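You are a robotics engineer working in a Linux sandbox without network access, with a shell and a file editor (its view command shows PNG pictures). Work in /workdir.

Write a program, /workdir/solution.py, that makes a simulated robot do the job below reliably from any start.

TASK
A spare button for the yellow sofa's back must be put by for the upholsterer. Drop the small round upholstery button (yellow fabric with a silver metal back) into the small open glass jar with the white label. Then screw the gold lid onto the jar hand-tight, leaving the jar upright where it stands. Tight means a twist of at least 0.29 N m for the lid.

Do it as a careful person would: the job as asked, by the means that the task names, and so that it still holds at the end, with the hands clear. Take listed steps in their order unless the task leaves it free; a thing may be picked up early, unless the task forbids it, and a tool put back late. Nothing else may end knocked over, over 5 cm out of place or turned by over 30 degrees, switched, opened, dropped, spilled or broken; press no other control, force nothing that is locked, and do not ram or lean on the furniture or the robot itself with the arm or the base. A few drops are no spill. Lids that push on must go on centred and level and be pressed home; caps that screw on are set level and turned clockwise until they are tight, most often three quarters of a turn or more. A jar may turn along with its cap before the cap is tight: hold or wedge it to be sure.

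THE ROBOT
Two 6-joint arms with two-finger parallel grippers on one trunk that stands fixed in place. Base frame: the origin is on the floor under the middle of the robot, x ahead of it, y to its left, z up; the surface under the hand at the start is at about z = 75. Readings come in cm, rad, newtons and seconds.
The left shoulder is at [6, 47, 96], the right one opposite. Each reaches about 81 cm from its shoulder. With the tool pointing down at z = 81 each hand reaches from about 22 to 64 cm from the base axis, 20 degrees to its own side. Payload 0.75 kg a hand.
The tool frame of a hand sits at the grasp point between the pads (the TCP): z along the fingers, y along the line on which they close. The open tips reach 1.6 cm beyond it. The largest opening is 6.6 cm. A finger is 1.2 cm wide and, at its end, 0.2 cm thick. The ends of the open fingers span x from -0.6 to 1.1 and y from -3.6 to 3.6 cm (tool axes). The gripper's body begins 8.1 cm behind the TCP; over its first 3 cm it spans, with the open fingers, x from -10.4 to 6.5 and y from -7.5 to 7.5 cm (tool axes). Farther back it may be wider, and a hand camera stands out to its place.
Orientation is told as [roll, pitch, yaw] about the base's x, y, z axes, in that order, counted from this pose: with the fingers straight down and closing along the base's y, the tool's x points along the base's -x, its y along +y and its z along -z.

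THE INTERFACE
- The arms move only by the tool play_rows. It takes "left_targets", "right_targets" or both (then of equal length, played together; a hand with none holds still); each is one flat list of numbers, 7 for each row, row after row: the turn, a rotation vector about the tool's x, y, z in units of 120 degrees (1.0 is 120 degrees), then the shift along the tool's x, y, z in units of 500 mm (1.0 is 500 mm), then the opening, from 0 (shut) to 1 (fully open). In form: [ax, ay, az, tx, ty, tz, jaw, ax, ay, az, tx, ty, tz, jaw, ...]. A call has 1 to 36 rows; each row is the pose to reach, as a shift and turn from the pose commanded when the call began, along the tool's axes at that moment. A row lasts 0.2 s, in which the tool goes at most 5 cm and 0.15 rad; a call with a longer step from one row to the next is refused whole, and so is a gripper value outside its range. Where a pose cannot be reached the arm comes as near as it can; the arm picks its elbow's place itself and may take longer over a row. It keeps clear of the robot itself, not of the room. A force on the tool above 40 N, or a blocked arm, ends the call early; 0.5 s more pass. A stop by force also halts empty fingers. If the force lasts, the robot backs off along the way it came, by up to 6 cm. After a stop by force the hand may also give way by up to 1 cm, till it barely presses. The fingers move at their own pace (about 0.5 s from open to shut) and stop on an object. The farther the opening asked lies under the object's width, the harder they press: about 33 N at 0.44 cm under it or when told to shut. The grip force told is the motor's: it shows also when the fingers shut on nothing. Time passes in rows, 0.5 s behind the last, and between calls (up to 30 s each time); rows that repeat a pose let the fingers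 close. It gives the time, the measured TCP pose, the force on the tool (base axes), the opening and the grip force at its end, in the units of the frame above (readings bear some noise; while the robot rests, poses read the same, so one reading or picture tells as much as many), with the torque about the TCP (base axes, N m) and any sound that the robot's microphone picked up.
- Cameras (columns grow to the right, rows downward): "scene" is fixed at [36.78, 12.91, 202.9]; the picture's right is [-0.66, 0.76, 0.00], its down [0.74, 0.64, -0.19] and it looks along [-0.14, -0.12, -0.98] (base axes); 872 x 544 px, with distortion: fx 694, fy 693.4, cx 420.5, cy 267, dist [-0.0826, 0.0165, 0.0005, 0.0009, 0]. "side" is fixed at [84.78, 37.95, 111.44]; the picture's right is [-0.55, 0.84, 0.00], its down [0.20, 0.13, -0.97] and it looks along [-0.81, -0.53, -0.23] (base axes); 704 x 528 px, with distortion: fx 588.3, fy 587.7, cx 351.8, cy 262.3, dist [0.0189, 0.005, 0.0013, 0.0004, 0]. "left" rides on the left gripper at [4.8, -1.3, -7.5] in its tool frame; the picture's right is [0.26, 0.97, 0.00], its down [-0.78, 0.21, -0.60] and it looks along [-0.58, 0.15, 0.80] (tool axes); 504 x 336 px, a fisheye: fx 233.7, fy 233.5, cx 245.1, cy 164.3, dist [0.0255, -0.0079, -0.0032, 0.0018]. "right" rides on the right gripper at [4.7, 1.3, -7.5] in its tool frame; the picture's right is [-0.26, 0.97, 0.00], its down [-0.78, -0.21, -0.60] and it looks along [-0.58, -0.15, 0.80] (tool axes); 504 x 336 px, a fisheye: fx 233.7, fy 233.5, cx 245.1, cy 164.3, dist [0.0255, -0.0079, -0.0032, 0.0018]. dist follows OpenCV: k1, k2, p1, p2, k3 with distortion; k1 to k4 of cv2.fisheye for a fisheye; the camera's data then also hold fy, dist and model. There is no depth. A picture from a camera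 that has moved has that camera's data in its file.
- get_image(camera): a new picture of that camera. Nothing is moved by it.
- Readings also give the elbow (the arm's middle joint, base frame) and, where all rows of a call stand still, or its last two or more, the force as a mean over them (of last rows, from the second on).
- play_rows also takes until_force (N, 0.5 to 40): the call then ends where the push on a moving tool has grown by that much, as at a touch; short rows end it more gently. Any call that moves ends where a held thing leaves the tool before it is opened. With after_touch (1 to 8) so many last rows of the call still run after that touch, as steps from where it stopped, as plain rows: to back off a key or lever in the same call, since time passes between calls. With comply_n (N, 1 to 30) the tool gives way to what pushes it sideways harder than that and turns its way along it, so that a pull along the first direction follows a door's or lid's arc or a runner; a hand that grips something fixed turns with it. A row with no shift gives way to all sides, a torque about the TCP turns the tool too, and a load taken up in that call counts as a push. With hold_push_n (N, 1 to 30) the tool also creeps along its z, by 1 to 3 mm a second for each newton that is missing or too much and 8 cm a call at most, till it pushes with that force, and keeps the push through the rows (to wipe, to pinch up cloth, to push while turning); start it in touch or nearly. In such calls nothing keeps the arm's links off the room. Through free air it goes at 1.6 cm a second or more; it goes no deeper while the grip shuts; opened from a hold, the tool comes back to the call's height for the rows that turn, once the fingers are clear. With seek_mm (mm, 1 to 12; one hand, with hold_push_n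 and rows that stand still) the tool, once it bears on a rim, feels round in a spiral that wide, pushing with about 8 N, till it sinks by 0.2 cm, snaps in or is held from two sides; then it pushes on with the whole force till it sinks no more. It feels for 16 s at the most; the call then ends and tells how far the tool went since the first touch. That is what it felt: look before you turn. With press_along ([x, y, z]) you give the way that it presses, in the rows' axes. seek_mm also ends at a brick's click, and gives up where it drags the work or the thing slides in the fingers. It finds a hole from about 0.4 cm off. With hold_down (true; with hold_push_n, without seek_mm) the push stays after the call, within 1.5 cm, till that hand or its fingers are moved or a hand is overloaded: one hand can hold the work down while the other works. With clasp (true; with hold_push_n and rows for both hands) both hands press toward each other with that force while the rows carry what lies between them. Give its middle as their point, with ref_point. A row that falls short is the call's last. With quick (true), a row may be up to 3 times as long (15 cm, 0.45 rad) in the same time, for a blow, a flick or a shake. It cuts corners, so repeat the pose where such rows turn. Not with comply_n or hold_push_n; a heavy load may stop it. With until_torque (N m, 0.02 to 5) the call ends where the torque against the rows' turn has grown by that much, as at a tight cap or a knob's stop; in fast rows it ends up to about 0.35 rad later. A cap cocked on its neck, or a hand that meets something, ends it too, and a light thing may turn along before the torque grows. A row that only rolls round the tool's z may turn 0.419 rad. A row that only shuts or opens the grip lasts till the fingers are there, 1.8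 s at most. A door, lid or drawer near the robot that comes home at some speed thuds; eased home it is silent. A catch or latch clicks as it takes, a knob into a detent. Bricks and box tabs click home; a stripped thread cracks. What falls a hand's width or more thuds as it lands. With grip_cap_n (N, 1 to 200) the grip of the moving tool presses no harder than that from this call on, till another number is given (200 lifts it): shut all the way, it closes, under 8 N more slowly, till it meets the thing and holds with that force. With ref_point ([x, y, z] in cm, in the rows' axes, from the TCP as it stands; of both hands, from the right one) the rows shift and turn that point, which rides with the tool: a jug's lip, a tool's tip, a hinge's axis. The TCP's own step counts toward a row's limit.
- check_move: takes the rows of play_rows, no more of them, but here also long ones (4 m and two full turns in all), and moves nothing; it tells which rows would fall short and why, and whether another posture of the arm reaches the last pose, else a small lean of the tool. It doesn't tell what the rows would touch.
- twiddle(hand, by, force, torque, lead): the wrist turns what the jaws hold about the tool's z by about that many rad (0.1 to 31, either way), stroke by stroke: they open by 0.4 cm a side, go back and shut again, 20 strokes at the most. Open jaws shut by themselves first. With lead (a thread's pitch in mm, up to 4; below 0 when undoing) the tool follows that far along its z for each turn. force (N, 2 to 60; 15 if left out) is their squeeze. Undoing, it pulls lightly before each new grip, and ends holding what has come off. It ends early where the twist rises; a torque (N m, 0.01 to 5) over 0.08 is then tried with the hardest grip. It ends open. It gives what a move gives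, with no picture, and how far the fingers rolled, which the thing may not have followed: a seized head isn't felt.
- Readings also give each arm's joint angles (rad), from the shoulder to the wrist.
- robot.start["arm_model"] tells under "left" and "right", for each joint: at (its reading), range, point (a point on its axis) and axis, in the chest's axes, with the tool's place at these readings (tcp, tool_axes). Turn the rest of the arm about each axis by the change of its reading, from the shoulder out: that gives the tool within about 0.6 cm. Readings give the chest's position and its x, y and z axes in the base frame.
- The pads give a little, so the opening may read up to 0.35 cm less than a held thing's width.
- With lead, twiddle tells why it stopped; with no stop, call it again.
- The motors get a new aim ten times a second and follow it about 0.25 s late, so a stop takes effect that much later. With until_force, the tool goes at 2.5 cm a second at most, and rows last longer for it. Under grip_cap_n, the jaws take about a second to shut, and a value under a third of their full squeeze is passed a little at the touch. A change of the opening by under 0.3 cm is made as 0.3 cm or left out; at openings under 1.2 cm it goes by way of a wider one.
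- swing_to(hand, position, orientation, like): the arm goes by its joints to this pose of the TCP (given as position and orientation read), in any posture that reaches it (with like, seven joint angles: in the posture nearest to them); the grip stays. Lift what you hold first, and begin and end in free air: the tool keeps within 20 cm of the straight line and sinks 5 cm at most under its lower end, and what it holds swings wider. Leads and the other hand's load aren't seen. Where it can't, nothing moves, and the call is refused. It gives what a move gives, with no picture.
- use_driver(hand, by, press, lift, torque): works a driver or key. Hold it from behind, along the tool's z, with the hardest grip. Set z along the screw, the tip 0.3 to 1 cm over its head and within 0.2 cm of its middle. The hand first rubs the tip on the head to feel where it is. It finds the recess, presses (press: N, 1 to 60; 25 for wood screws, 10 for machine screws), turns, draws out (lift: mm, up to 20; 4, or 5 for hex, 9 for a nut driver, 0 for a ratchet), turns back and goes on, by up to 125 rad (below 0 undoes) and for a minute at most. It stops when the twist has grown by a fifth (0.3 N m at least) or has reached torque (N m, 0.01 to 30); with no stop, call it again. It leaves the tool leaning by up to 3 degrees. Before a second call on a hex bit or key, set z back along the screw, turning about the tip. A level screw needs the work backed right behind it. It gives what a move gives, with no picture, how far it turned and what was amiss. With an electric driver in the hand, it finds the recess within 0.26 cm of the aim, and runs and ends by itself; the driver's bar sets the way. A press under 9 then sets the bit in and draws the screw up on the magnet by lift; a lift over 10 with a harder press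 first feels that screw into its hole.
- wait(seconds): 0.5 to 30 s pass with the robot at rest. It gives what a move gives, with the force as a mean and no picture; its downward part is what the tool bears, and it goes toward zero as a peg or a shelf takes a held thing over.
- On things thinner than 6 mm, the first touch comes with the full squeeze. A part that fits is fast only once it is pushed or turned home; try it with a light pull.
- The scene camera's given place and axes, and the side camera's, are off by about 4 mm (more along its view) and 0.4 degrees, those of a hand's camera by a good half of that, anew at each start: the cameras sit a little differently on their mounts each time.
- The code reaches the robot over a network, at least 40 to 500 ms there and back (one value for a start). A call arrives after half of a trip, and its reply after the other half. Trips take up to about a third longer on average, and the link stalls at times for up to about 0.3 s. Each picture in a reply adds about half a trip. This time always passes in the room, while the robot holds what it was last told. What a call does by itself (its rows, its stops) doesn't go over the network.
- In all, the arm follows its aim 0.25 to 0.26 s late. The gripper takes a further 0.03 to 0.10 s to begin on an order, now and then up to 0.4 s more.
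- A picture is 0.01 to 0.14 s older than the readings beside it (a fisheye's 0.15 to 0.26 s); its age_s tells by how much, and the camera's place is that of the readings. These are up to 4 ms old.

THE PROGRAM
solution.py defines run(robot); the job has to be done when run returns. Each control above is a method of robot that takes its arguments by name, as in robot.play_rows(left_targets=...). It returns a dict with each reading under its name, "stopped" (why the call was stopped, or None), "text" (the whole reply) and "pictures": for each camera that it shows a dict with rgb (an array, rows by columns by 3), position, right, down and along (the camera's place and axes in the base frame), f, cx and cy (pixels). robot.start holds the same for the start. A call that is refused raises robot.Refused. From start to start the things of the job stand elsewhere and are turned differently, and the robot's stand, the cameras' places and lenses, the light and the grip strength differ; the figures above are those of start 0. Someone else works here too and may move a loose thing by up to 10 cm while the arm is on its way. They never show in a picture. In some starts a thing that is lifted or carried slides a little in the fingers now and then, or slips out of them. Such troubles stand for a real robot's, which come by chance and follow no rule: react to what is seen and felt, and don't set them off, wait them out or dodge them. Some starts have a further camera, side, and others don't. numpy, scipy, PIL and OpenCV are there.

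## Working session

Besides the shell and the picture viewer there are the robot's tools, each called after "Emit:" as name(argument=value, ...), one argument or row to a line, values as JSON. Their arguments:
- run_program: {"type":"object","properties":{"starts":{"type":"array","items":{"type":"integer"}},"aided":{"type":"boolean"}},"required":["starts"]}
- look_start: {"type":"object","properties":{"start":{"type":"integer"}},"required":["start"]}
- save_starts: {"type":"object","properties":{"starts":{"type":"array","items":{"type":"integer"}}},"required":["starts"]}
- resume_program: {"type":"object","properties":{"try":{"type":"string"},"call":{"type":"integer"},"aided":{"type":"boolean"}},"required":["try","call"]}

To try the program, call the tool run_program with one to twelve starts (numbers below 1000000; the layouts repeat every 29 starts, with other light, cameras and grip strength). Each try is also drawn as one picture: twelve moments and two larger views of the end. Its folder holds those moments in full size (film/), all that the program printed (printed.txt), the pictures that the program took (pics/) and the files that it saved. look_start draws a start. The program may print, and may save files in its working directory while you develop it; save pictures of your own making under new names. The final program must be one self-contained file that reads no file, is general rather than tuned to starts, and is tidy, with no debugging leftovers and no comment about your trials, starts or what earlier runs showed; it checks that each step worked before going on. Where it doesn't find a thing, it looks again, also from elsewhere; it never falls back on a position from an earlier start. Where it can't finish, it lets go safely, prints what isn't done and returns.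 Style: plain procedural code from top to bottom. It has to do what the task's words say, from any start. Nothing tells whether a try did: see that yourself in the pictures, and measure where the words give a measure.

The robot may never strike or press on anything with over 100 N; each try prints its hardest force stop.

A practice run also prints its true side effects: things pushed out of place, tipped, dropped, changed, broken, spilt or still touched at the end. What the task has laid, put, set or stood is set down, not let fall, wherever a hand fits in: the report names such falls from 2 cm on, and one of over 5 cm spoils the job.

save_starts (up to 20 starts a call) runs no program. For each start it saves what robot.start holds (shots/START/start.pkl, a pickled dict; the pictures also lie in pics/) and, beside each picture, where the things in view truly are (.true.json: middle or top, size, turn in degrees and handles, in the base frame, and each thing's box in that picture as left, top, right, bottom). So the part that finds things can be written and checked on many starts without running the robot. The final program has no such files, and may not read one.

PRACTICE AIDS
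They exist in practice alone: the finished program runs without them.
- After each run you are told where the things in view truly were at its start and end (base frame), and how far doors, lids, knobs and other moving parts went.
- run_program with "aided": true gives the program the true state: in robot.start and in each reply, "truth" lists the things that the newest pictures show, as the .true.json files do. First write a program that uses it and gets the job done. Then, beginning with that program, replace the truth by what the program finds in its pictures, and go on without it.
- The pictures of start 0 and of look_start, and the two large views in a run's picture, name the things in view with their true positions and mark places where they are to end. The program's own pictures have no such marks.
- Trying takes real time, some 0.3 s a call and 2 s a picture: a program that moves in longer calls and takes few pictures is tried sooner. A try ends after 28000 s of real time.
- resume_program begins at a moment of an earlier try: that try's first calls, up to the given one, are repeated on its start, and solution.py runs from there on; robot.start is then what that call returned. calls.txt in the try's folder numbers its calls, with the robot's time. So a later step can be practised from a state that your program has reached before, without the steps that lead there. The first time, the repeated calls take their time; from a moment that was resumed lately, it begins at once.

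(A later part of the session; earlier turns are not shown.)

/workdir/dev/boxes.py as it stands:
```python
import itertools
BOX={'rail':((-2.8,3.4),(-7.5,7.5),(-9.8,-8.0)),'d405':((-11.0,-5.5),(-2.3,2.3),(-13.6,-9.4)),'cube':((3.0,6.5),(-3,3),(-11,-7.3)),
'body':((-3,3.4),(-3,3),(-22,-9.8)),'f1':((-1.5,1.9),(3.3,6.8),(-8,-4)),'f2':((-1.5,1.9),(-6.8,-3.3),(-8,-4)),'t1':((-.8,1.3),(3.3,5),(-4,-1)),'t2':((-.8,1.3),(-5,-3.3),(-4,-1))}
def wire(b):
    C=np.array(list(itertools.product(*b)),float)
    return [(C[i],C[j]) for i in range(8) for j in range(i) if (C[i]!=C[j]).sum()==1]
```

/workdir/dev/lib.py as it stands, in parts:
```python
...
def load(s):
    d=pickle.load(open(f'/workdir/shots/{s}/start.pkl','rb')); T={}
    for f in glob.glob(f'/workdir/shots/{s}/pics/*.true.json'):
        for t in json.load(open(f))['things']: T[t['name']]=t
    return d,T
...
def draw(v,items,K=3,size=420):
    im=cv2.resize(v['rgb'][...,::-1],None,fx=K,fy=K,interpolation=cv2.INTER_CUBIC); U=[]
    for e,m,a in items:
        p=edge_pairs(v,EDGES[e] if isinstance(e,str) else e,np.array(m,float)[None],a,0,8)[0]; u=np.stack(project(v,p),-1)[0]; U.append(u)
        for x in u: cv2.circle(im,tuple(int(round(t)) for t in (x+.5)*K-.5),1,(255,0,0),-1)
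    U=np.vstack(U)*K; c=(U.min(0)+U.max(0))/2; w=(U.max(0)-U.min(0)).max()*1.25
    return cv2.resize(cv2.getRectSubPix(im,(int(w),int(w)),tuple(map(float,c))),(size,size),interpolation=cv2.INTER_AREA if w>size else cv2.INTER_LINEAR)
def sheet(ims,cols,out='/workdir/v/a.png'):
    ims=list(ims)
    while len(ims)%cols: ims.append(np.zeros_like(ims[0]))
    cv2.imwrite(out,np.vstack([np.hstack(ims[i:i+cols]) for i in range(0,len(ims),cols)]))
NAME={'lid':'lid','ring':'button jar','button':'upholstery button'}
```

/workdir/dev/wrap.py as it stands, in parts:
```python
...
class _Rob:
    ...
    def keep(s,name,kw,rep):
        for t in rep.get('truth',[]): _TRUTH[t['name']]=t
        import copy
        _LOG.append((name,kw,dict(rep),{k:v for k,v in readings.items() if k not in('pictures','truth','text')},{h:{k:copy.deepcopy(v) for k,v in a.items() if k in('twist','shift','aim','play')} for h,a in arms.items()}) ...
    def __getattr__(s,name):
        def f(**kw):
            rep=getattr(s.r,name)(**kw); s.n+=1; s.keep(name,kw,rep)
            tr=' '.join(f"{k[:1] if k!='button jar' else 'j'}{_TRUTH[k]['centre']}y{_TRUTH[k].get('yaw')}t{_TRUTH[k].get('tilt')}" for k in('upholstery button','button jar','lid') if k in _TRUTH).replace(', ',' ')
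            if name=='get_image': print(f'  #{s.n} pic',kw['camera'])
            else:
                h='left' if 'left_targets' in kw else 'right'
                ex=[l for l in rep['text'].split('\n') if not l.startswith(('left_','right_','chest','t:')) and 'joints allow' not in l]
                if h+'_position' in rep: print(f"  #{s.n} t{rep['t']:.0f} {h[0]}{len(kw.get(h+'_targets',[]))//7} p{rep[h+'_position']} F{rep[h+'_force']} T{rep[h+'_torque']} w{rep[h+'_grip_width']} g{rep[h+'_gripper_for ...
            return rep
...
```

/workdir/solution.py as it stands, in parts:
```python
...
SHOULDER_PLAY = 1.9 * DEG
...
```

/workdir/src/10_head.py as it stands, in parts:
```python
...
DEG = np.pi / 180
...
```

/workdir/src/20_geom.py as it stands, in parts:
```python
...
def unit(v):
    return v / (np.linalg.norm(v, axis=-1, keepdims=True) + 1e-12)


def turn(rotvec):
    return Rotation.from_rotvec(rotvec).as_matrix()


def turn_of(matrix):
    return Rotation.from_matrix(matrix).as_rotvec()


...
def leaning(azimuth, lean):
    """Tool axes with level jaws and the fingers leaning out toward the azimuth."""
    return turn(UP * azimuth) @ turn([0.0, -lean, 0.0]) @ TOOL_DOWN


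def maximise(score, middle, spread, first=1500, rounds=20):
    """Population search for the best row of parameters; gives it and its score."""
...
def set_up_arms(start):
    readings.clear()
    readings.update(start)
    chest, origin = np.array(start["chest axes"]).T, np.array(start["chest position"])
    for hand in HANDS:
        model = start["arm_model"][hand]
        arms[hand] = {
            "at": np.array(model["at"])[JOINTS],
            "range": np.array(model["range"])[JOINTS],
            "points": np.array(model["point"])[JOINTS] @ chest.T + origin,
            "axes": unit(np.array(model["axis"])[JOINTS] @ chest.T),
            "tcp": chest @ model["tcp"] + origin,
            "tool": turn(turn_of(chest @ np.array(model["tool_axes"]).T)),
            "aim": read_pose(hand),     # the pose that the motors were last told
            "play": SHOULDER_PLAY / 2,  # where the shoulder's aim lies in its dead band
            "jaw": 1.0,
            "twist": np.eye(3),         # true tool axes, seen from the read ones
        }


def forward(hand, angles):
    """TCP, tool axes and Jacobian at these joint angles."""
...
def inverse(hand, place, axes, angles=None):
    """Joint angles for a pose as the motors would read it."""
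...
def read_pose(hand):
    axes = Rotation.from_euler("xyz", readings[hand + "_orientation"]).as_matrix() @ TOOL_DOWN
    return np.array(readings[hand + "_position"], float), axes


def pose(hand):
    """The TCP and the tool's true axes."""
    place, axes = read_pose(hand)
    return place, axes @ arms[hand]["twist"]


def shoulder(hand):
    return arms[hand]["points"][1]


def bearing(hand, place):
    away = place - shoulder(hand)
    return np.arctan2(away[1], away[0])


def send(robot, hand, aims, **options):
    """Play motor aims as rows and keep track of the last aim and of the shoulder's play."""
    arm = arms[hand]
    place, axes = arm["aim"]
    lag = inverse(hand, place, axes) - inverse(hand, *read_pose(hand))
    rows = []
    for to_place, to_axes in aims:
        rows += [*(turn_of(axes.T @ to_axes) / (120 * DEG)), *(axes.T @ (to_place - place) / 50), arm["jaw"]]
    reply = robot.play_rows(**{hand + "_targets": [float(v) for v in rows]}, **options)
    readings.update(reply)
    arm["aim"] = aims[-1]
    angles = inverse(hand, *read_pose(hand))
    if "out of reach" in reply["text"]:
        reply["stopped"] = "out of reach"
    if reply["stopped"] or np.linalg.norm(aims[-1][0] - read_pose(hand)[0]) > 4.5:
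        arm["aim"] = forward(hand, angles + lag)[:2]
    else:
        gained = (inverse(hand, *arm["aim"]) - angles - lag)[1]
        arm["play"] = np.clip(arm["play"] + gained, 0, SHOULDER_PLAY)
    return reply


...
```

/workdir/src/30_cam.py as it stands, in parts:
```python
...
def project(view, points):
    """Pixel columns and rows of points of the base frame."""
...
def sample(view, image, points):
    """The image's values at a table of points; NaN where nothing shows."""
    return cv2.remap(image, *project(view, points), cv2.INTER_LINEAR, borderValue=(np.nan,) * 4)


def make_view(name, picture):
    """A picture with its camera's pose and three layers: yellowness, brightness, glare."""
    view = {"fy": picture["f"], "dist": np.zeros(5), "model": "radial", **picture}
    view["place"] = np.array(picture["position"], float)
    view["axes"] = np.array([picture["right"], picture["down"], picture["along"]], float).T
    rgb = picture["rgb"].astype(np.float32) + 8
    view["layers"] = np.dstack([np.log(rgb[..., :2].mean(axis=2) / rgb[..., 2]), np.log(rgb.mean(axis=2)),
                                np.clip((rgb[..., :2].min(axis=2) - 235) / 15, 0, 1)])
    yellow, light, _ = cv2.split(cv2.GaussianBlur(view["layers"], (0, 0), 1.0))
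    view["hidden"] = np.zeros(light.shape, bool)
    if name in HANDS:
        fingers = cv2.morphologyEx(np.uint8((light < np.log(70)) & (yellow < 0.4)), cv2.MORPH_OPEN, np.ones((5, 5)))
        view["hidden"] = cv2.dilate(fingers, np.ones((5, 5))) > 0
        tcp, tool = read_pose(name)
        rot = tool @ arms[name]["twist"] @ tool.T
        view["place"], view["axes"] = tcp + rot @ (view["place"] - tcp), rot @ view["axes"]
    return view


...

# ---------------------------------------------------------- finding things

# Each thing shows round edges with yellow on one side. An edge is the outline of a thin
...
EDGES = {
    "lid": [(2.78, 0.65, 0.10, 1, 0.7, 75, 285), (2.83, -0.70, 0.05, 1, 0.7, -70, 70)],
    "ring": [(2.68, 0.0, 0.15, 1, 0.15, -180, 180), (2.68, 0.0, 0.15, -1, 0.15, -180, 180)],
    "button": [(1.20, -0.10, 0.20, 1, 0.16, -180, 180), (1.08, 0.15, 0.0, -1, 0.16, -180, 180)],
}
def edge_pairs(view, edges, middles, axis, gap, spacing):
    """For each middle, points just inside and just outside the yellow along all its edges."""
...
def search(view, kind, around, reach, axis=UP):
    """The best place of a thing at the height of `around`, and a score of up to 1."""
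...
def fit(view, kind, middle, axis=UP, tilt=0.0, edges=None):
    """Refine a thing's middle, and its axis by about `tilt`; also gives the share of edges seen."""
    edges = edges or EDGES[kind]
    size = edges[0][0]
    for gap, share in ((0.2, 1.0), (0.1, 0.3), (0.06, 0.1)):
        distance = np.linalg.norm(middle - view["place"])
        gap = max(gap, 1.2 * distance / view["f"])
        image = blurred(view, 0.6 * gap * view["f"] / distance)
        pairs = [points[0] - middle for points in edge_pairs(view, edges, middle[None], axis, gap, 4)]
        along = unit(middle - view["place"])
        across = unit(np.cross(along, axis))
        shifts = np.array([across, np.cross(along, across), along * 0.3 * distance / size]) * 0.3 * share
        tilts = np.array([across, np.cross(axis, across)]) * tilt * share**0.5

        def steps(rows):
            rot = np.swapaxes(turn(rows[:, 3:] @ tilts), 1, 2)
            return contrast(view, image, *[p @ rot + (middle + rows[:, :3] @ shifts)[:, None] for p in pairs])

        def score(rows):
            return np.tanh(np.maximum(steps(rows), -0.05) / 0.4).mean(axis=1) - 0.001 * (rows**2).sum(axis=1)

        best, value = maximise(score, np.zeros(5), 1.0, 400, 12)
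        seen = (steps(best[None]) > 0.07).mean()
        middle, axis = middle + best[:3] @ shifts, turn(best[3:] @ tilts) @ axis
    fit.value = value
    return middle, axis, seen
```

View /workdir/v/a.png

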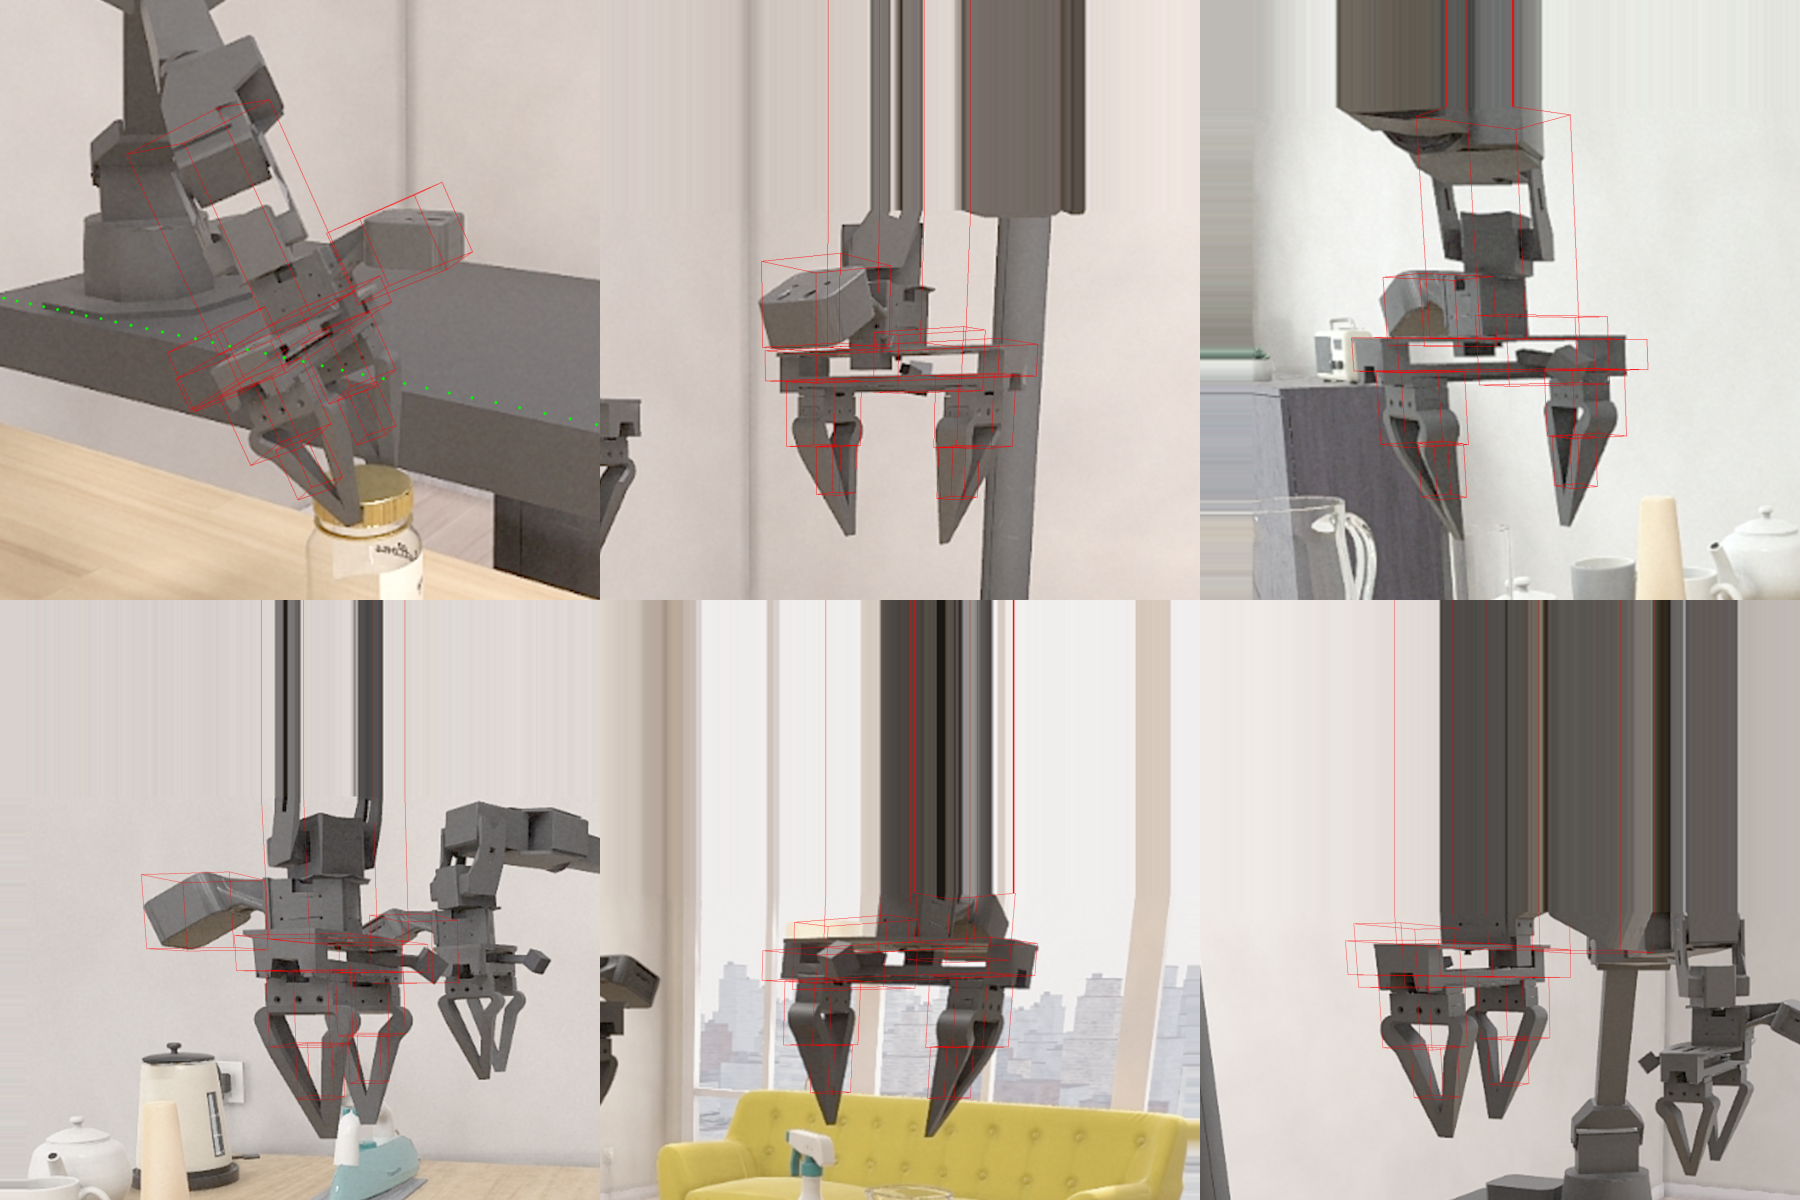

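```bash
cd /workdir && sed -i "s/(-1.5,1.9)/(-2.4,2.9)/g; s/(-.8,1.3)/(-1.5,2.0)/g" dev/boxes.py && python3 - <<'E'
exec(open('dev/lib.py').read()); exec(open('dev/boxes.py').read())
from scipy.spatial import cKDTree
P=np.vstack([np.array(list(itertools.product(*[np.linspace(a,b,int((b-a)/.7)+2) for a,b in B]))) for B in BOX.values()])
for ll,zt in((55,78.5),(60,78.5),(65,79),(70,79.5)):
    RL=leaning(0,ll*DEG); pl=np.array([-1.2,0,zt])-RL@[.4,0,1.6]; A=P@RL.T+pl; t=cKDTree(A)
    print('left lean',ll,'lowest',A[:,2].min().round(1))
    for lr in(15,25,35,45):
        o=[]
        for da in range(70,181,10):
            R=leaning(da*DEG,lr*DEG); p=np.array([0,0,84.2])-R@[.4,0,1.1]
            o.append(t.query(P@R.T+p)[0].min())
        print('  ',lr,np.round(o,1))
# plate edge: darkness step along y-lines in scene and side pictures
xs=np.arange(14,24,.25); zs=np.arange(78,88,.25); S=np.zeros((len(xs),len(zs)))
for s in range(40):
    d,T=load(s); set_up_arms(d); v=make_view('scene',d['pictures']['scene']); im=v['layers'][...,1].copy()
    X,Z,Y=np.meshgrid(xs,zs,np.arange(-15,16,1.),indexing='ij'); Q=np.stack([X,Y,Z],-1).reshape(-1,31,3)
    if v['place'][0]<45: S+=np.nan_to_num(sample(v,im,Q+[.25,0,0])-sample(v,im,Q-[.25,0,0])).mean(1).reshape(S.shape)
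for j in range(0,len(zs),4): print(zs[j],xs[S[:,j].argmax()],S[:,j].max().round(1),end=' | ')
E
```

```text
left lean 55 lowest 78.6
   15 [0.1 0.1 0.1 0.1 0.1 0.1 0.3 0.6 0.4 0.4 0.4 0.4]
   25 [0.1 0.1 0.  0.  0.2 0.9 1.6 2.3 2.2 2.1 2.2 2.3]
   35 [0.  0.1 0.1 0.3 0.7 1.5 2.1 2.7 3.2 3.7 4.2 4.5]
   45 [0.1 0.  0.1 0.3 0.7 1.3 2.  2.7 3.4 4.  4.6 5.3]
left lean 60 lowest 77.7
   15 [0.1 0.  0.1 0.  0.  0.2 0.7 1.7 1.4 1.3 1.3 1.4]
   25 [0.  0.1 0.1 0.1 0.3 1.3 2.4 3.1 3.4 3.4 3.5 3.6]
   35 [0.1 0.1 0.2 0.4 1.1 2.  2.7 3.2 3.7 4.2 4.8 5.4]
   45 [0.1 0.1 0.3 0.9 1.2 1.8 2.6 3.2 3.9 4.5 5.1 5.8]
left lean 65 lowest 77.2
   15 [0.1 0.  0.2 0.2 0.3 0.5 1.6 2.5 2.2 2.1 2.1 2.2]
   25 [0.  0.1 0.1 0.2 1.  2.1 2.9 3.2 3.5 4.  4.2 4.3]
   35 [0.1 0.1 0.3 1.2 1.7 2.3 2.9 3.4 3.9 4.4 5.  5.6]
   45 [0.  0.3 0.9 0.9 1.5 2.1 2.7 3.2 3.8 4.4 5.1 5.7]
left lean 70 lowest 76.8
   15 [0.1 0.3 0.3 0.3 0.4 1.1 2.4 3.  2.9 2.8 2.8 2.9]
   25 [0.1 0.2 0.2 0.5 1.5 2.6 3.  3.3 3.7 4.2 4.7 4.9]
   35 [0.1 0.1 0.5 1.4 1.9 2.5 2.9 3.3 3.9 4.5 5.  5.5]
   45 [0.1 0.5 1.  1.2 1.8 2.3 2.5 3.  3.7 4.4 5.  5.6]
78.0 18.75 4.1 | 79.0 18.75 4.4 | 80.0 18.5 4.2 | 81.0 18.5 4.0 | 82.0 18.25 4.3 | 83.0 18.25 3.6 | 84.0 18.0 3.7 | 85.0 17.75 4.7 | 86.0 17.75 4.2 | 87.0 17.5 4.1 | 
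```

```bash
cd /workdir && cat > src/10_head.py <<'E'
"""Drop the upholstery button into the glass jar and screw the gold lid on.

Lengths are in cm, angles in rad, forces in N. Places are in the base frame.
"""
import cv2
import numpy as np
from scipy.spatial.transform import Rotation

HANDS = ("left", "right")
UP = np.array([0.0, 0.0, 1.0])
DEG = np.pi / 180

# The arms
TOOL_DOWN = np.diag([-1.0, 1.0, -1.0])
JOINTS = [0, 1, 3, 4, 5, 6]
PLAY = np.array([0.2, 1.9, 0.7, 0.5, 0.5, 0.5]) * DEG  # dead band of each joint
STIFFNESS = np.array([60, 130, 220, 12, 37, 11])       # N m per rad
WRIST = 20.0
PARK = {"left": [30.0, 42.0, 103.0], "right": [30.0, -42.0, 103.0]}
PLATE_FRONT, PLATE_TOP = 18.5, 83.5

# The grippers, in their tool frame
OPENING = 6.6
TIPS = np.array([0.4, 0.0, 1.6])
FINGER_OUTLINE = np.array([[1.44, 1.59, -1.4], [0.91, 0.0, 1.6], [-0.12, 0.0, 1.6], [-1.11, 0.24, -1.4]])
GRIPPER = np.array([[x, y, -8.5] for x in (-3.0, 3.4) for y in (-7.5, -4.0, 0.0, 4.0, 7.5)]
                   + [[x, y, -4.5] for x in (-2.4, 2.9) for y in (-6.5, 6.5)]
                   + [[6.5, 0, -8], [-7, 0, -10], [-11, 0, -10], [3.4, 0, -15], [3.4, 0, -22]])

# The things
TABLE = 75.0
JAR_RADIUS, JAR_TOP = 3.4, TABLE + 9.3
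HEIGHT = {"ring": TABLE + 7.8, "lid": TABLE + 0.75, "button": TABLE + 0.8}
WIDTH = {"lid": 5.6, "button": 2.7}
TRAVEL = JAR_TOP + 8.0

arms = {}
readings = {}


class Trouble(Exception):
    """A step could not be done."""


E
python3 - <<'E'
p='/workdir/src/20_geom.py'; s=open(p).read()
s=s.replace('''            "aim": read_pose(hand),     # the pose that the motors were last told
            "play": SHOULDER_PLAY / 2,  # where the shoulder's aim lies in its dead band
            "jaw": 1.0,
            "twist": np.eye(3),         # true tool axes, seen from the read ones
''','''            "aim": read_pose(hand),  # the pose that the motors were last told
            "edge": -PLAY / 2,       # where each joint's dead band begins
            "play": PLAY / 2,        # where its aim lies in that band
            "jaw": 1.0,
            "twist": np.eye(3),      # the true tool axes, seen from the read ones
            "mount": np.zeros(3),    # the hand camera's true place, seen from the given one
''')
s=s[:s.index('def send(')]+'''def joints(hand):
    return inverse(hand, *read_pose(hand))


def send(robot, hand, aims, **options):
    """Play motor aims as rows; gives the reason if the call ended early."""
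    arm = arms[hand]
    place, axes = arm["aim"]
    rows = []
    for to_place, to_axes in aims:
        rows += [*(turn_of(axes.T @ to_axes) / (120 * DEG)), *(axes.T @ (to_place - place) / 50), arm["jaw"]]
    reply = robot.play_rows(**{hand + "_targets": [float(v) for v in rows]}, **options)
    readings.update(reply)
    stopped = reply["stopped"] or ("out of reach" if "out of reach" in reply["text"] else None)
    arm["aim"] = read_pose(hand) if stopped else aims[-1]
    return stopped


def follow(robot, hand, poses, press=0.0, **options):
    """Lead the tool through true poses, taking up the joints' play and pressing down by `press`."""
    arm = arms[hand]
    angles, play, aims = joints(hand), arm["play"], [arm["aim"]]
    for place, axes in poses:
        wanted = inverse(hand, place, axes @ arm["twist"].T, angles)
        play, angles = np.clip(play + 12 * (wanted - angles), 0, PLAY), wanted
        if press:
            play[1] = PLAY[1] / 2
        load = -press * forward(hand, angles)[2][2] / 100 / STIFFNESS
        aims += line(aims[-1], forward(hand, angles + arm["edge"] + play + load), 4.8, 0.145)
    for first in range(1, len(aims), 36):
        stopped = send(robot, hand, aims[first:first + 36], **options)
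        if stopped:
            break
    lag = inverse(hand, *arm["aim"]) - joints(hand) - load
    if not press and not stopped:
        arm["edge"] = np.clip(np.clip(arm["edge"], lag - PLAY, lag), -PLAY - 0.5 * DEG, 0.5 * DEG - PLAY / 3)
    arm["play"] = np.clip(lag - arm["edge"], 0, PLAY)
    print('     lag', lag / DEG, 'miss', pose(hand)[0] - place)  #dev
    return stopped


def line(start, end, step=2.5, turn_step=0.1):
    """Poses along the straight way from one pose to another."""
    way, swing = end[0] - start[0], turn_of(end[1] @ start[1].T)
    count = int(max(np.linalg.norm(way) / step, np.linalg.norm(swing) / turn_step)) + 1
    return [(start[0] + way * k / count, turn(swing * k / count) @ start[1]) for k in range(1, count + 1)]


def move(robot, hand, place, axes, within=None, step=2.5, tries=6):
    """Go straight to a pose; with `within`, correct until the TCP is that near. Gives the miss."""
    for _ in range(tries if within else 1):
        follow(robot, hand, line(pose(hand), (place, axes), step))
        at, tool = pose(hand)
        miss = max(np.linalg.norm(at - place), 5 * np.linalg.norm(turn_of(tool @ axes.T)))
        if within and miss < within:
            break
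    return miss


def set_jaws(robot, hand, width, **options):
    """Open or shut the fingers; gives the opening that they reach."""
    arms[hand]["jaw"] = width / OPENING
    send(robot, hand, [arms[hand]["aim"]], **options)
    return readings[hand + "_grip_width"]


def posture(hand, place, axes):
    """Joint angles for a pose with the elbow up and the wrist bent forward."""
    angles = inverse(hand, place, axes, np.array([bearing(hand, place), 0.6, 1.2, 0.0, 1.0, 0.0]))
    if angles[4] < 0:
        angles[3:] = angles[3] + np.pi, -angles[4], angles[5] + np.pi
    return (angles + np.pi) % (2 * np.pi) - np.pi


def swing(robot, hand, place, axes):
    """Go by the joints from one pose in free air to another, never straightening the wrist."""
    twist = arms[hand]["twist"]
    first, last = joints(hand), posture(hand, place, axes @ twist.T)
    floor = min(pose(hand)[0][2], place[2])
    count = max(len(line(pose(hand), (place, axes))), int(np.abs(last - first).max() / 0.12))
    poses = [forward(hand, angles) for angles in np.linspace(first, last, count + 1)[1:]]
    follow(robot, hand, [(np.maximum(at, [-np.inf, -np.inf, floor]), tool @ twist) for at, tool, _ in poses])
    if np.linalg.norm(pose(hand)[0] - place) > 4:
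        raise Trouble(f"the {hand} arm was stopped on its way")


def awkwardness(hand, place, axes, jar=None):
    """Zero for an easy pose; grows near full stretch, a straight wrist, limits, the plate and the jar."""
    angles = posture(hand, place, axes) / DEG
    corners = place + GRIPPER @ axes.T
    room = np.maximum(corners[:, 0] - PLATE_FRONT, corners[:, 2] - PLATE_TOP).min()
    if jar is not None:
        aside = np.linalg.norm((corners - jar)[:, :2], axis=1) - JAR_RADIUS
        room = min(room, np.maximum(aside, corners[:, 2] - JAR_TOP).min())
    stretch = np.linalg.norm(place - WRIST * axes[:, 2] - shoulder(hand))
    excess = [(stretch - 53) / 2, 2 * (stretch - 57.5), (30 - angles[4]) / 6,
              (np.abs(angles).max() - 145) / 5, 2 * (3 - room)]
    return (np.maximum(excess, 0) ** 2).sum()


'''
open(p,'w').write(s)
p='/workdir/src/30_cam.py'; s=open(p).read()
s=s.replace('''tcp + rot @ (view["place"] - tcp), rot @ view["axes"]''','''tcp + rot @ (view["place"] - tcp + tool @ arms[name]["mount"]), rot @ view["axes"]''')
s=s.replace('''# ---------------------------------------------------------- finding things
''','''def calibrate_camera(hand, view):
    """Find the hand camera's true place from the outline of the open fingers; tells if it did."""
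    tcp, tool = pose(hand)
    points, normals = [], []
    for side in (-1, 1):
        outline = (FINGER_OUTLINE + [0, readings[hand + "_grip_width"] / 2, 0]) * [1, side, 1] @ tool.T + tcp
        for a, b in zip(outline, outline[1:]):
            points.append(np.linspace(a, b, 14)[1:-1])
            normals.append(side * unit(np.cross(points[-1] - view["place"], b - a)))
    points, normals, shift = np.vstack(points), np.vstack(normals), np.zeros(3)
    for gap, spread in ((0.25, 0.3), (0.06, 0.08)):
        grey = cv2.GaussianBlur(view["rgb"].mean(axis=2, dtype=np.float32), (0, 0), 12 * gap)

        def score(rows):
            outer, inner = (sample(view, grey, points + out * normals - rows[:, None]) for out in (gap, -gap))
            return np.nan_to_num(np.tanh((outer - inner) / 100)).mean(axis=1)

        shift, value = maximise(score, shift, spread, 400, 12)
    if value > 0.3:
        arms[hand]["mount"] += tool.T @ shift
    print('mount', hand, arms[hand]["mount"], value)  #dev
    return value > 0.3


# ---------------------------------------------------------- finding things
''')
s=s.replace("    fit.value = value\n","    fit.value = value  #dev\n")
s+='''
def hide(view, kind, middle, axis):
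    """Mask a held thing so that its edges are not taken for those of another."""
    outline = edge_pairs(view, EDGES[kind], middle[None], axis, 0.2, 10)[1][0]
    hull = cv2.convexHull(np.int32(np.stack(project(view, outline), axis=-1)))
    view["hidden"] = cv2.fillConvexPoly(np.uint8(view["hidden"]), hull, 1) > 0


def spot(view, kind, guess, reach, axis=UP, tilt=0.0, least=0.55):
    """A thing's middle and axis in a close picture, or None if it does not show."""
    middle, score = search(view, kind, guess, reach, axis)
    middle, axis, seen = fit(view, kind, middle, axis, tilt)
    print('spot', kind, middle, 'd', middle - guess, 'tilt', axis[:2] / DEG, 'sc %.2f seen %.2f' % (score, seen))  #dev
    return (middle, axis) if seen > least else None


'''
open(p,'w').write(s)
p='/workdir/dev/wrap.py'; s=open(p).read()
s=s.replace("('twist','shift','aim','play')","('twist','mount','aim','play','edge','jaw')").replace("and 'joints allow' not in l","and 'joints allow' not in l and not l.startswith('stops so far')")
open(p,'w').write(s)
E
python3 - <<'E'
exec(open('/workdir/dev/lib.py').read())
L=pickle.load(open('runs/007_start0/log.pkl','rb')); set_up_arms(L[0][2])
calibrate_camera('right',make_view('right',L[0][2]['pictures']['right'])); M=arms['right']['mount']
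for i in (3,9,15,22,24,26,33,40,47,69):
    name,kw,r,rd,ar=L[i]; readings.update(rd); arms['right']['twist']=ar['right']['twist']; v=make_view('right',r['pictures']['right']); T={t['name']:t for t in r['truth']}
    p,R=pose('right'); m,a=spot(v,'lid',np.array(T['lid']['centre']),2,tilt=.05); print('    tool',R.T@(m-p),R.T@a)
    if i>30:
        hide(v,'lid',m,a); g=np.array(T['button jar']['centre'])+[0,0,3.15]
        spot(v,'ring',g,2,tilt=0); spot(v,'ring',g,2,tilt=.05)
E
```

```text
mount right [ 0.54  0.48 -0.5 ] 0.63694024
spot lid [ 34.86 -17.    75.54] d [-0.14 -0.   -0.16] tilt [0.31 0.41] sc 0.94 seen 1.00
    tool [0.28 0.2  7.14] [-0.43 -0.   -0.9 ]
spot lid [ 34.87 -16.99  75.56] d [-0.13  0.01 -0.14] tilt [-0.12 -0.5 ] sc 0.91 seen 0.95
    tool [0.54 0.48 3.46] [-0.42 -0.   -0.91]
spot lid [ 34.88 -17.08  75.55] d [-0.12 -0.08 -0.15] tilt [0.36 0.12] sc 0.90 seen 0.98
    tool [0.59 0.37 2.61] [-0.42 -0.   -0.91]
spot lid [ 35.   -16.96  75.57] d [-0.1   0.04 -0.13] tilt [ 0.78 -0.53] sc 0.86 seen 0.89
    tool [0.65 0.45 1.16] [-0.42 -0.01 -0.91]
spot lid [ 35.3  -17.    75.84] d [-0.1  -0.1  -0.06] tilt [ 2.69 -0.19] sc 0.86 seen 0.80
    tool [0.65 0.13 0.91] [-0.43 -0.05 -0.9 ]
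spot lid [ 35.51 -17.22  89.19] d [-0.09 -0.12 -0.11] tilt [ 0.9  -0.65] sc 0.86 seen 0.90
    tool [0.65 0.12 0.84] [-0.41 -0.02 -0.91]
spot lid [35.68  1.05 88.95] d [-0.12 -0.15 -0.15] tilt [ 0.71 -0.93] sc 0.83 seen 0.86
    tool [0.62 0.21 0.94] [-0.41 -0.01 -0.91]
spot ring [35.82  1.24 82.76] d [-0.18 -0.46  0.01] tilt [0. 0.] sc 0.52 seen 0.57
spot ring [35.83  1.17 82.84] d [-0.17 -0.53  0.09] tilt [-0.49  1.98] sc 0.52 seen 0.59
spot lid [35.74  1.42 85.83] d [-0.16 -0.18 -0.17] tilt [ 0.88 -0.89] sc 0.83 seen 0.87
    tool [0.62 0.16 0.97] [-0.4  -0.02 -0.91]
spot ring [35.87  1.32 82.67] d [-0.13 -0.38 -0.08] tilt [0. 0.] sc 0.37 seen 0.46
spot ring [35.89  1.31 82.36] d [-0.11 -0.39 -0.39] tilt [-0.67  6.88] sc 0.37 seen 0.48
spot lid [35.77  1.44 84.79] d [-0.13 -0.26 -0.21] tilt [ 1.31 -1.02] sc 0.83 seen 0.87
    tool [0.62 0.2  0.94] [-0.4  -0.02 -0.91]
spot ring [35.85  1.5  82.38] d [-0.15 -0.2  -0.37] tilt [0. 0.] sc 0.14 seen 0.34
spot ring [35.87  1.46 81.94] d [-0.13 -0.24 -0.81] tilt [-0.79 10.65] sc 0.14 seen 0.38
spot lid [35.79  1.28 83.83] d [-0.11 -0.52 -0.37] tilt [ 2.47 -8.11] sc 0.83 seen 0.93
    tool [0.9  0.24 1.03] [-0.29 -0.01 -0.96]
spot ring [37.99  2.31 82.87] d [2.09 0.51 0.02] tilt [0. 0.] sc 0.01 seen 0.01
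spot ring [37.91  2.34 82.93] d [2.01 0.54 0.08] tilt [-0.68 -0.11] sc 0.01 seen 0.01
```

```bash
cd /workdir && cat > t12.py <<'E'
exec(open('/workdir/dev/lib.py').read())
import io,contextlib
L=pickle.load(open('runs/007_start0/log.pkl','rb')); set_up_arms(L[0][2])
calibrate_camera('right',make_view('right',L[0][2]['pictures']['right'])); ims=[]
for i in (15,26,33,40,47,69):
    name,kw,r,rd,ar=L[i]; readings.update(rd); arms['right']['twist']=ar['right']['twist']; v=make_view('right',r['pictures']['right']); T={t['name']:t for t in r['truth']}
    with contextlib.redirect_stdout(io.StringIO()):
        p,R=pose('right'); m,a=spot(v,'lid',np.array(T['lid']['centre']),2,tilt=.05); it=[('lid',m,a)]
        if 30<i<60:
            hide(v,'lid',m,a); g=np.array(T['button jar']['centre'])+[0,0,3.15]
            it.append(('ring',*spot(v,'ring',g,2,tilt=0,least=0)))
    ims.append(draw(v,it,K=4,size=600))
sheet(ims,3)
E
python3 t12.py
```

```text
mount right [ 0.54  0.48 -0.5 ] 0.63694024
```

View /workdir/v/a.png

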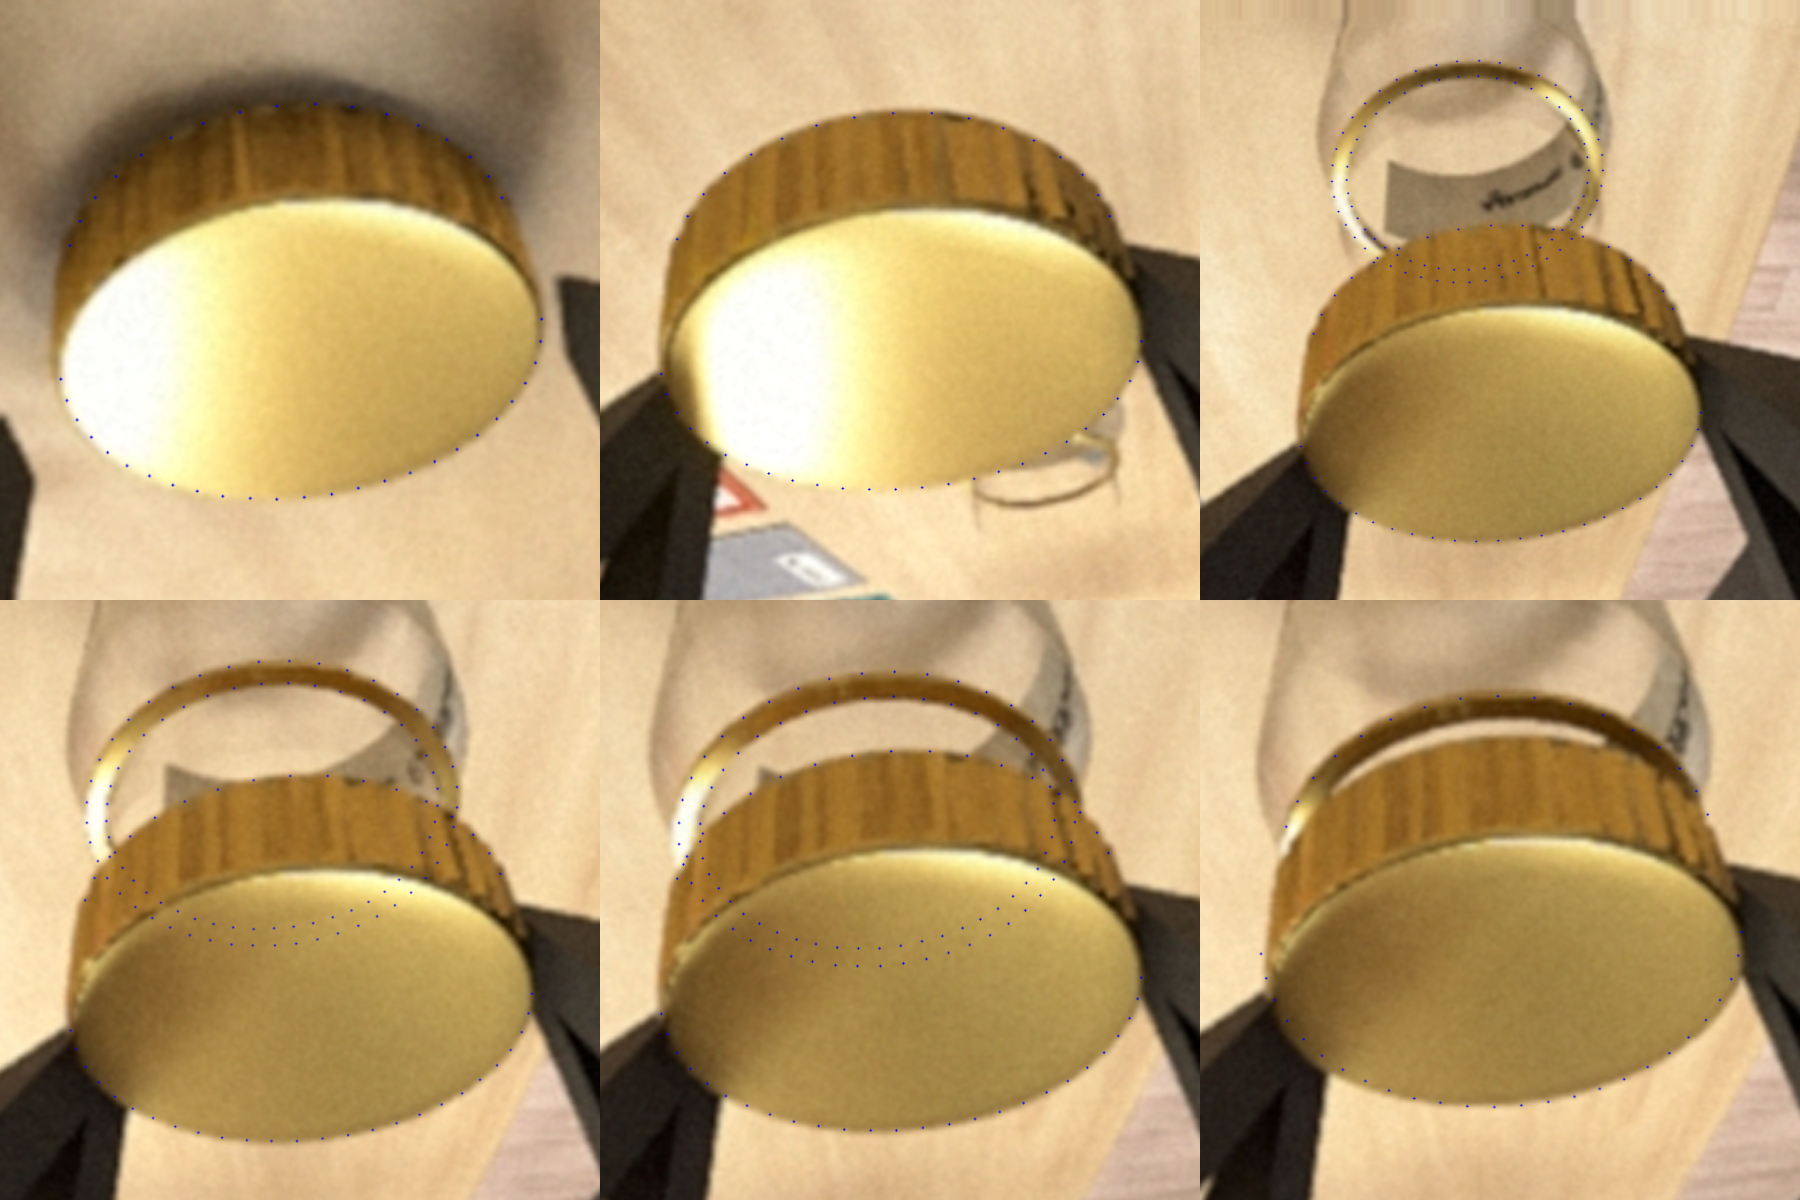

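```bash
cd /workdir && cat > src/40_plan.py <<'E'
# ---------------------------------------------------------------- planning

def grip_place(kind, middle, axes):
    """Where the TCP goes to pinch a thing, with the fingertips just over its underside."""
    outward = axes[:, 2] * [1, 1, 0]
    height = TABLE - HEIGHT[kind] + 0.2 + 0.7 * np.linalg.norm(outward)
    return middle + 0.6 * outward + height * UP - axes @ TIPS


def drop_place(jar, axes):
    return jar + (JAR_TOP - HEIGHT["ring"] + 0.3) * UP - axes @ TIPS


def hold_place(jar, axes, short):
    """Where the TCP goes to pinch the jar's body, with the tips `short` of its middle."""
    return jar - 3.8 * UP - short * unit(axes[:, 2] * [1, 1, 0]) - axes @ TIPS


def backed_off(place, axes, height):
    """A place on the way in, so much higher up, from which the hand camera sees the goal."""
    back = UP - 2 * axes[:, 2]
    return place + height * back / back[2]


def overhead(place, axes):
    return backed_off(place, axes, 6.0) * [1, 1, 0] + TRAVEL * UP


def approach_cost(hand, place, axes, jar):
    stops = (place, backed_off(place, axes, 6.0), overhead(place, axes))
    return max(awkwardness(hand, stop, axes, jar) for stop in stops)


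def best_azimuth(hand, lean, middle, place_of, jar):
    """The cost and tool axes of the easiest side from which to come in at this lean."""
    options = []
    for offset in np.arange(-120, 121, 15) * DEG:
        axes = leaning(bearing(hand, middle) + offset, lean)
        options.append((approach_cost(hand, place_of(axes), axes, jar) + 0.3 * offset**2, axes))
    return min(options, key=lambda option: option[0])


def plan_button(button, jar):
    """The hand for the button, with its axes for picking and for dropping."""
    options = []
    for hand in HANDS:
        for lean in np.array([5, 15, 25, 35, 45]) * DEG:
            pick_cost, pick = best_azimuth(hand, lean, button, lambda axes: grip_place("button", button, axes), jar)
            drop_cost, drop = best_azimuth(hand, lean, jar, lambda axes: drop_place(jar, axes), None)
            options.append((pick_cost + drop_cost + 8 * (lean - 15 * DEG)**2, hand, pick, drop))
    plan_button.cost = min(o[0] for o in options)  #dev
    return min(options, key=lambda option: option[0])[1:]


def plan_lid(lid, jar):
    """Which hand turns and which holds, and how both lean so that they stay apart."""
    turner, holder = sorted(HANDS, key=lambda hand: np.linalg.norm(lid - shoulder(hand)))
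    holds = bearing(holder, jar) + np.arange(-90, 91, 5) * DEG
    hold_costs = [approach_cost(holder, hold_place(jar, axes, 1.5), axes, None)
                  for axes in (leaning(azimuth, HOLD_LEAN) for azimuth in holds)]
    turns = bearing(turner, jar) + np.arange(-90, 91, 10) * DEG
    options = []
    for lean in np.arange(25, 51, 5) * DEG:
        pick_cost, pick = best_azimuth(turner, lean, lid, lambda axes: grip_place("lid", lid, axes), jar)
        costs = np.array([awkwardness(turner, grip_place("lid", jar + 2.5 * UP, axes), axes)
                          for axes in (leaning(azimuth, lean) for azimuth in turns)])
        for middle in turns[4:-4]:
            within = np.abs(turns - middle) < STROKE / 2 + DEG
            for hold, hold_cost in zip(holds, hold_costs):
                crowding = max(0.0, 125 - np.arccos(np.cos(turns[within] - hold).max()) / DEG)
                cost = pick_cost + costs[within].max() + hold_cost + 0.1 * crowding**2 + 12 * lean**2
                options.append((cost, pick, leaning(middle + STROKE / 2, lean), leaning(hold, HOLD_LEAN)))
    plan_lid.cost = min(o[0] for o in options)  #dev
    return (turner, holder, *min(options, key=lambda option: option[0])[1:])


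E
sed -i 's/^TRAVEL = .*/TRAVEL = JAR_TOP + 8.0\nHOLD_LEAN = 65 * DEG\nSTROKE = 80 * DEG/' src/10_head.py
cat > t13.py <<'E'
exec(open('dev/lib.py').read())
def al(R): 
    z=R[:,2]; y=R[:,1]; return np.arctan2(-y[0],y[1])/DEG, np.arccos(-z[2])/DEG
def inf(h,p,R): q=posture(h,p,R)/DEG; return '[az%4.0f r%.0f q%4.0f %3.0f %4.0f]'%(al(R)[0],np.linalg.norm(p-20*R[:,2]-shoulder(h)),*q[3:])
for s in range(29):
    d,T=load(s); set_up_arms(d); t0=time.time()
    P={k:np.array([*T[n]['centre'][:2],HEIGHT[k]]) for k,n in NAME.items()}; j=P['ring']
    h,a,b=plan_button(P['button'],j); t,o,p,f,g=plan_lid(P['lid'],j); e=turn(-UP*STROKE)@f
    print('%2d'%s,h[0],'%.0f c%.0f'%(al(a)[1],plan_button.cost),inf(h,grip_place('button',P['button'],a),a),'|',t[0],'%.0f c%.0f'%(al(p)[1],plan_lid.cost),inf(t,grip_place('lid',P['lid'],p),p),inf(t,j+2.5*UP,f)[:11],inf(t,j+2.5*UP,e)[7:11],inf(o,hold_place(j,g,1.5),g),'%.1fs'%(time.time()-t0))
E
python3 t13.py
```

```text
 0 l 15 c0 [az -93 r39 q  22  32  -68] | r 25 c3 [az   1 r36 q -47  28   96] [az  88 r51  r53 [az-126 r52 q  69  76 -128] 4.4s
 1 l 15 c0 [az -37 r48 q   0  37   -0] | r 25 c2 [az   5 r40 q -42  31   88] [az  86 r48  r52 [az-143 r50 q  62  83 -135] 4.7s
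 2 l 45 c3 [az -93 r52 q  60  43  -98] | r 25 c2 [az  91 r43 q  37  34  -82] [az  88 r50  r52 [az-127 r52 q  69  76 -128] 4.9s
 3 l 25 c0 [az -26 r52 q -13  34   27] | r 40 c7 [az   1 r41 q -71  35  118] [az 102 r55  r55 [az-131 r50 q  62  83 -136] 6.0s
 4 l 25 c0 [az -14 r46 q -29  30   59] | r 25 c3 [az 101 r37 q  46  28  -94] [az 102 r49  r47 [az-112 r53 q  78  63 -121] 5.1s
 5 l 25 c1 [az -45 r54 q  -0  37   -0] | r 25 c3 [az  86 r40 q  42  31  -88] [az  96 r42  r42 [az-119 r52 q  78  63 -122] 5.6s
 6 l 15 c0 [az -36 r42 q  -9  30   24] | r 25 c2 [az  10 r47 q -28  32   56] [az  67 r44  r51 [az-142 r50 q  66  79 -133] 4.0s
 7 l 25 c1 [az-106 r51 q  31  50  -87] | r 25 c3 [az   1 r43 q -37  34   82] [az 104 r54  r54 [az-127 r46 q  69  74 -140] 4.8s
 8 l 35 c1 [az -93 r32 q  77  31 -129] | r 50 c34 [az   1 r40 q -88  42  137] [az  88 r58  r58 [az-108 r58 q  69  75 -109] 9.1s
 9 r 15 c0 [az  76 r46 q   7  35  -22] | r 25 c3 [az  91 r36 q  47  28  -96] [az 114 r54  r48 [az -89 r53 q  93  43 -119] 4.9s
10 l 15 c0 [az -75 r40 q  17  30  -47] | r 25 c2 [az  95 r40 q  42  31  -88] [az  65 r43  r51 [az-141 r52 q  66  80 -130] 4.8s
11 r 25 c1 [az 128 r51 q  30  51  -87] | r 25 c3 [az   1 r36 q -47  28   96] [az 130 r53  r45 [az -77 r54 q 107  26 -121] 5.7s
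12 l 15 c0 [az -89 r42 q  16  32  -46] | r 25 c2 [az  -4 r40 q -42  31   88] [az  89 r46  r48 [az-126 r52 q  72  72 -127] 4.5s
13 l 35 c3 [az -79 r42 q  59  34 -105] | r 25 c2 [az   5 r40 q -42  31   88] [az 115 r53  r47 [az -90 r52 q  94  43 -122] 6.7s
14 l 15 c0 [az -90 r38 q  23  30  -70] | r 30 c5 [az   5 r39 q -54  31  102] [az  96 r55  r55 [az-121 r52 q  69  76 -127] 6.1s
15 l 25 c0 [az -23 r45 q -30  29   60] | r 35 c7 [az   1 r41 q -60  33  107] [az  91 r55  r55 [az-113 r55 q  71  73 -118] 5.9s
16 l 5 c0 [az -34 r37 q   0  33   -0] | r 40 c9 [az 104 r39 q  75  35 -124] [az  98 r57  r57 [az-122 r51 q  66  80 -130] 6.1s
17 r 25 c1 [az 108 r46 q  34  37  -78] | r 25 c3 [az   5 r40 q -42  31   88] [az  91 r54  r54 [az-112 r54 q  74  68 -121] 4.7s
18 l 25 c1 [az -60 r49 q  15  29  -29] | r 25 c3 [az  91 r36 q  47  28  -96] [az 100 r50  r48 [az-106 r52 q  82  58 -122] 5.9s
19 r 15 c0 [az   7 r46 q -17  41   61] | r 25 c3 [az   1 r36 q -47  28   96] [az 131 r54  r45 [az -81 r54 q 100  31 -118] 5.9s
20 l 35 c1 [az -98 r37 q  68  32 -117] | r 35 c11 [az  -4 r38 q -66  32  115] [az 106 r58  r52 [az -99 r55 q  79  58 -115] 6.8s
21 l 25 c0 [az -91 r42 q  39  33  -84] | r 25 c2 [az  95 r40 q  42  31  -88] [az  94 r50  r50 [az-117 r53 q  75  68 -123] 5.1s
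22 l 35 c1 [az -76 r48 q  47  28  -75] | r 25 c4 [az   5 r40 q -42  31   88] [az 107 r55  r51 [az -97 r53 q  85  53 -119] 8.0s
23 l 15 c0 [az -38 r48 q   0  37   -0] | r 25 c4 [az  91 r36 q  47  28  -96] [az  95 r55  r55 [az-117 r52 q  72  72 -126] 10.4s
24 l 15 c0 [az -88 r40 q  17  30  -47] | r 25 c3 [az  91 r36 q  47  28  -96] [az  72 r42  r48 [az-136 r52 q  69  76 -126] 3.7s
25 l 25 c1 [az-105 r37 q  44  35 -108] | r 25 c2 [az  95 r40 q  42  31  -88] [az  94 r51  r51 [az-115 r52 q  75  67 -124] 5.1s
26 l 15 c0 [az -78 r43 q  15  34  -45] | r 25 c2 [az   5 r40 q -42  31   88] [az  90 r50  r52 [az-127 r51 q  69  76 -130] 5.1s
27 l 25 c2 [az-175 r51 q  24  70 -125] | r 25 c3 [az 111 r35 q  46  34 -111] [az  92 r54  r54 [az-112 r53 q  75  68 -122] 5.5s
28 l 45 c3 [az-113 r55 q  53  58 -103] | r 25 c3 [az  91 r36 q  47  28  -96] [az  86 r46  r48 [az-120 r51 q  76  67 -126] 5.9s
```

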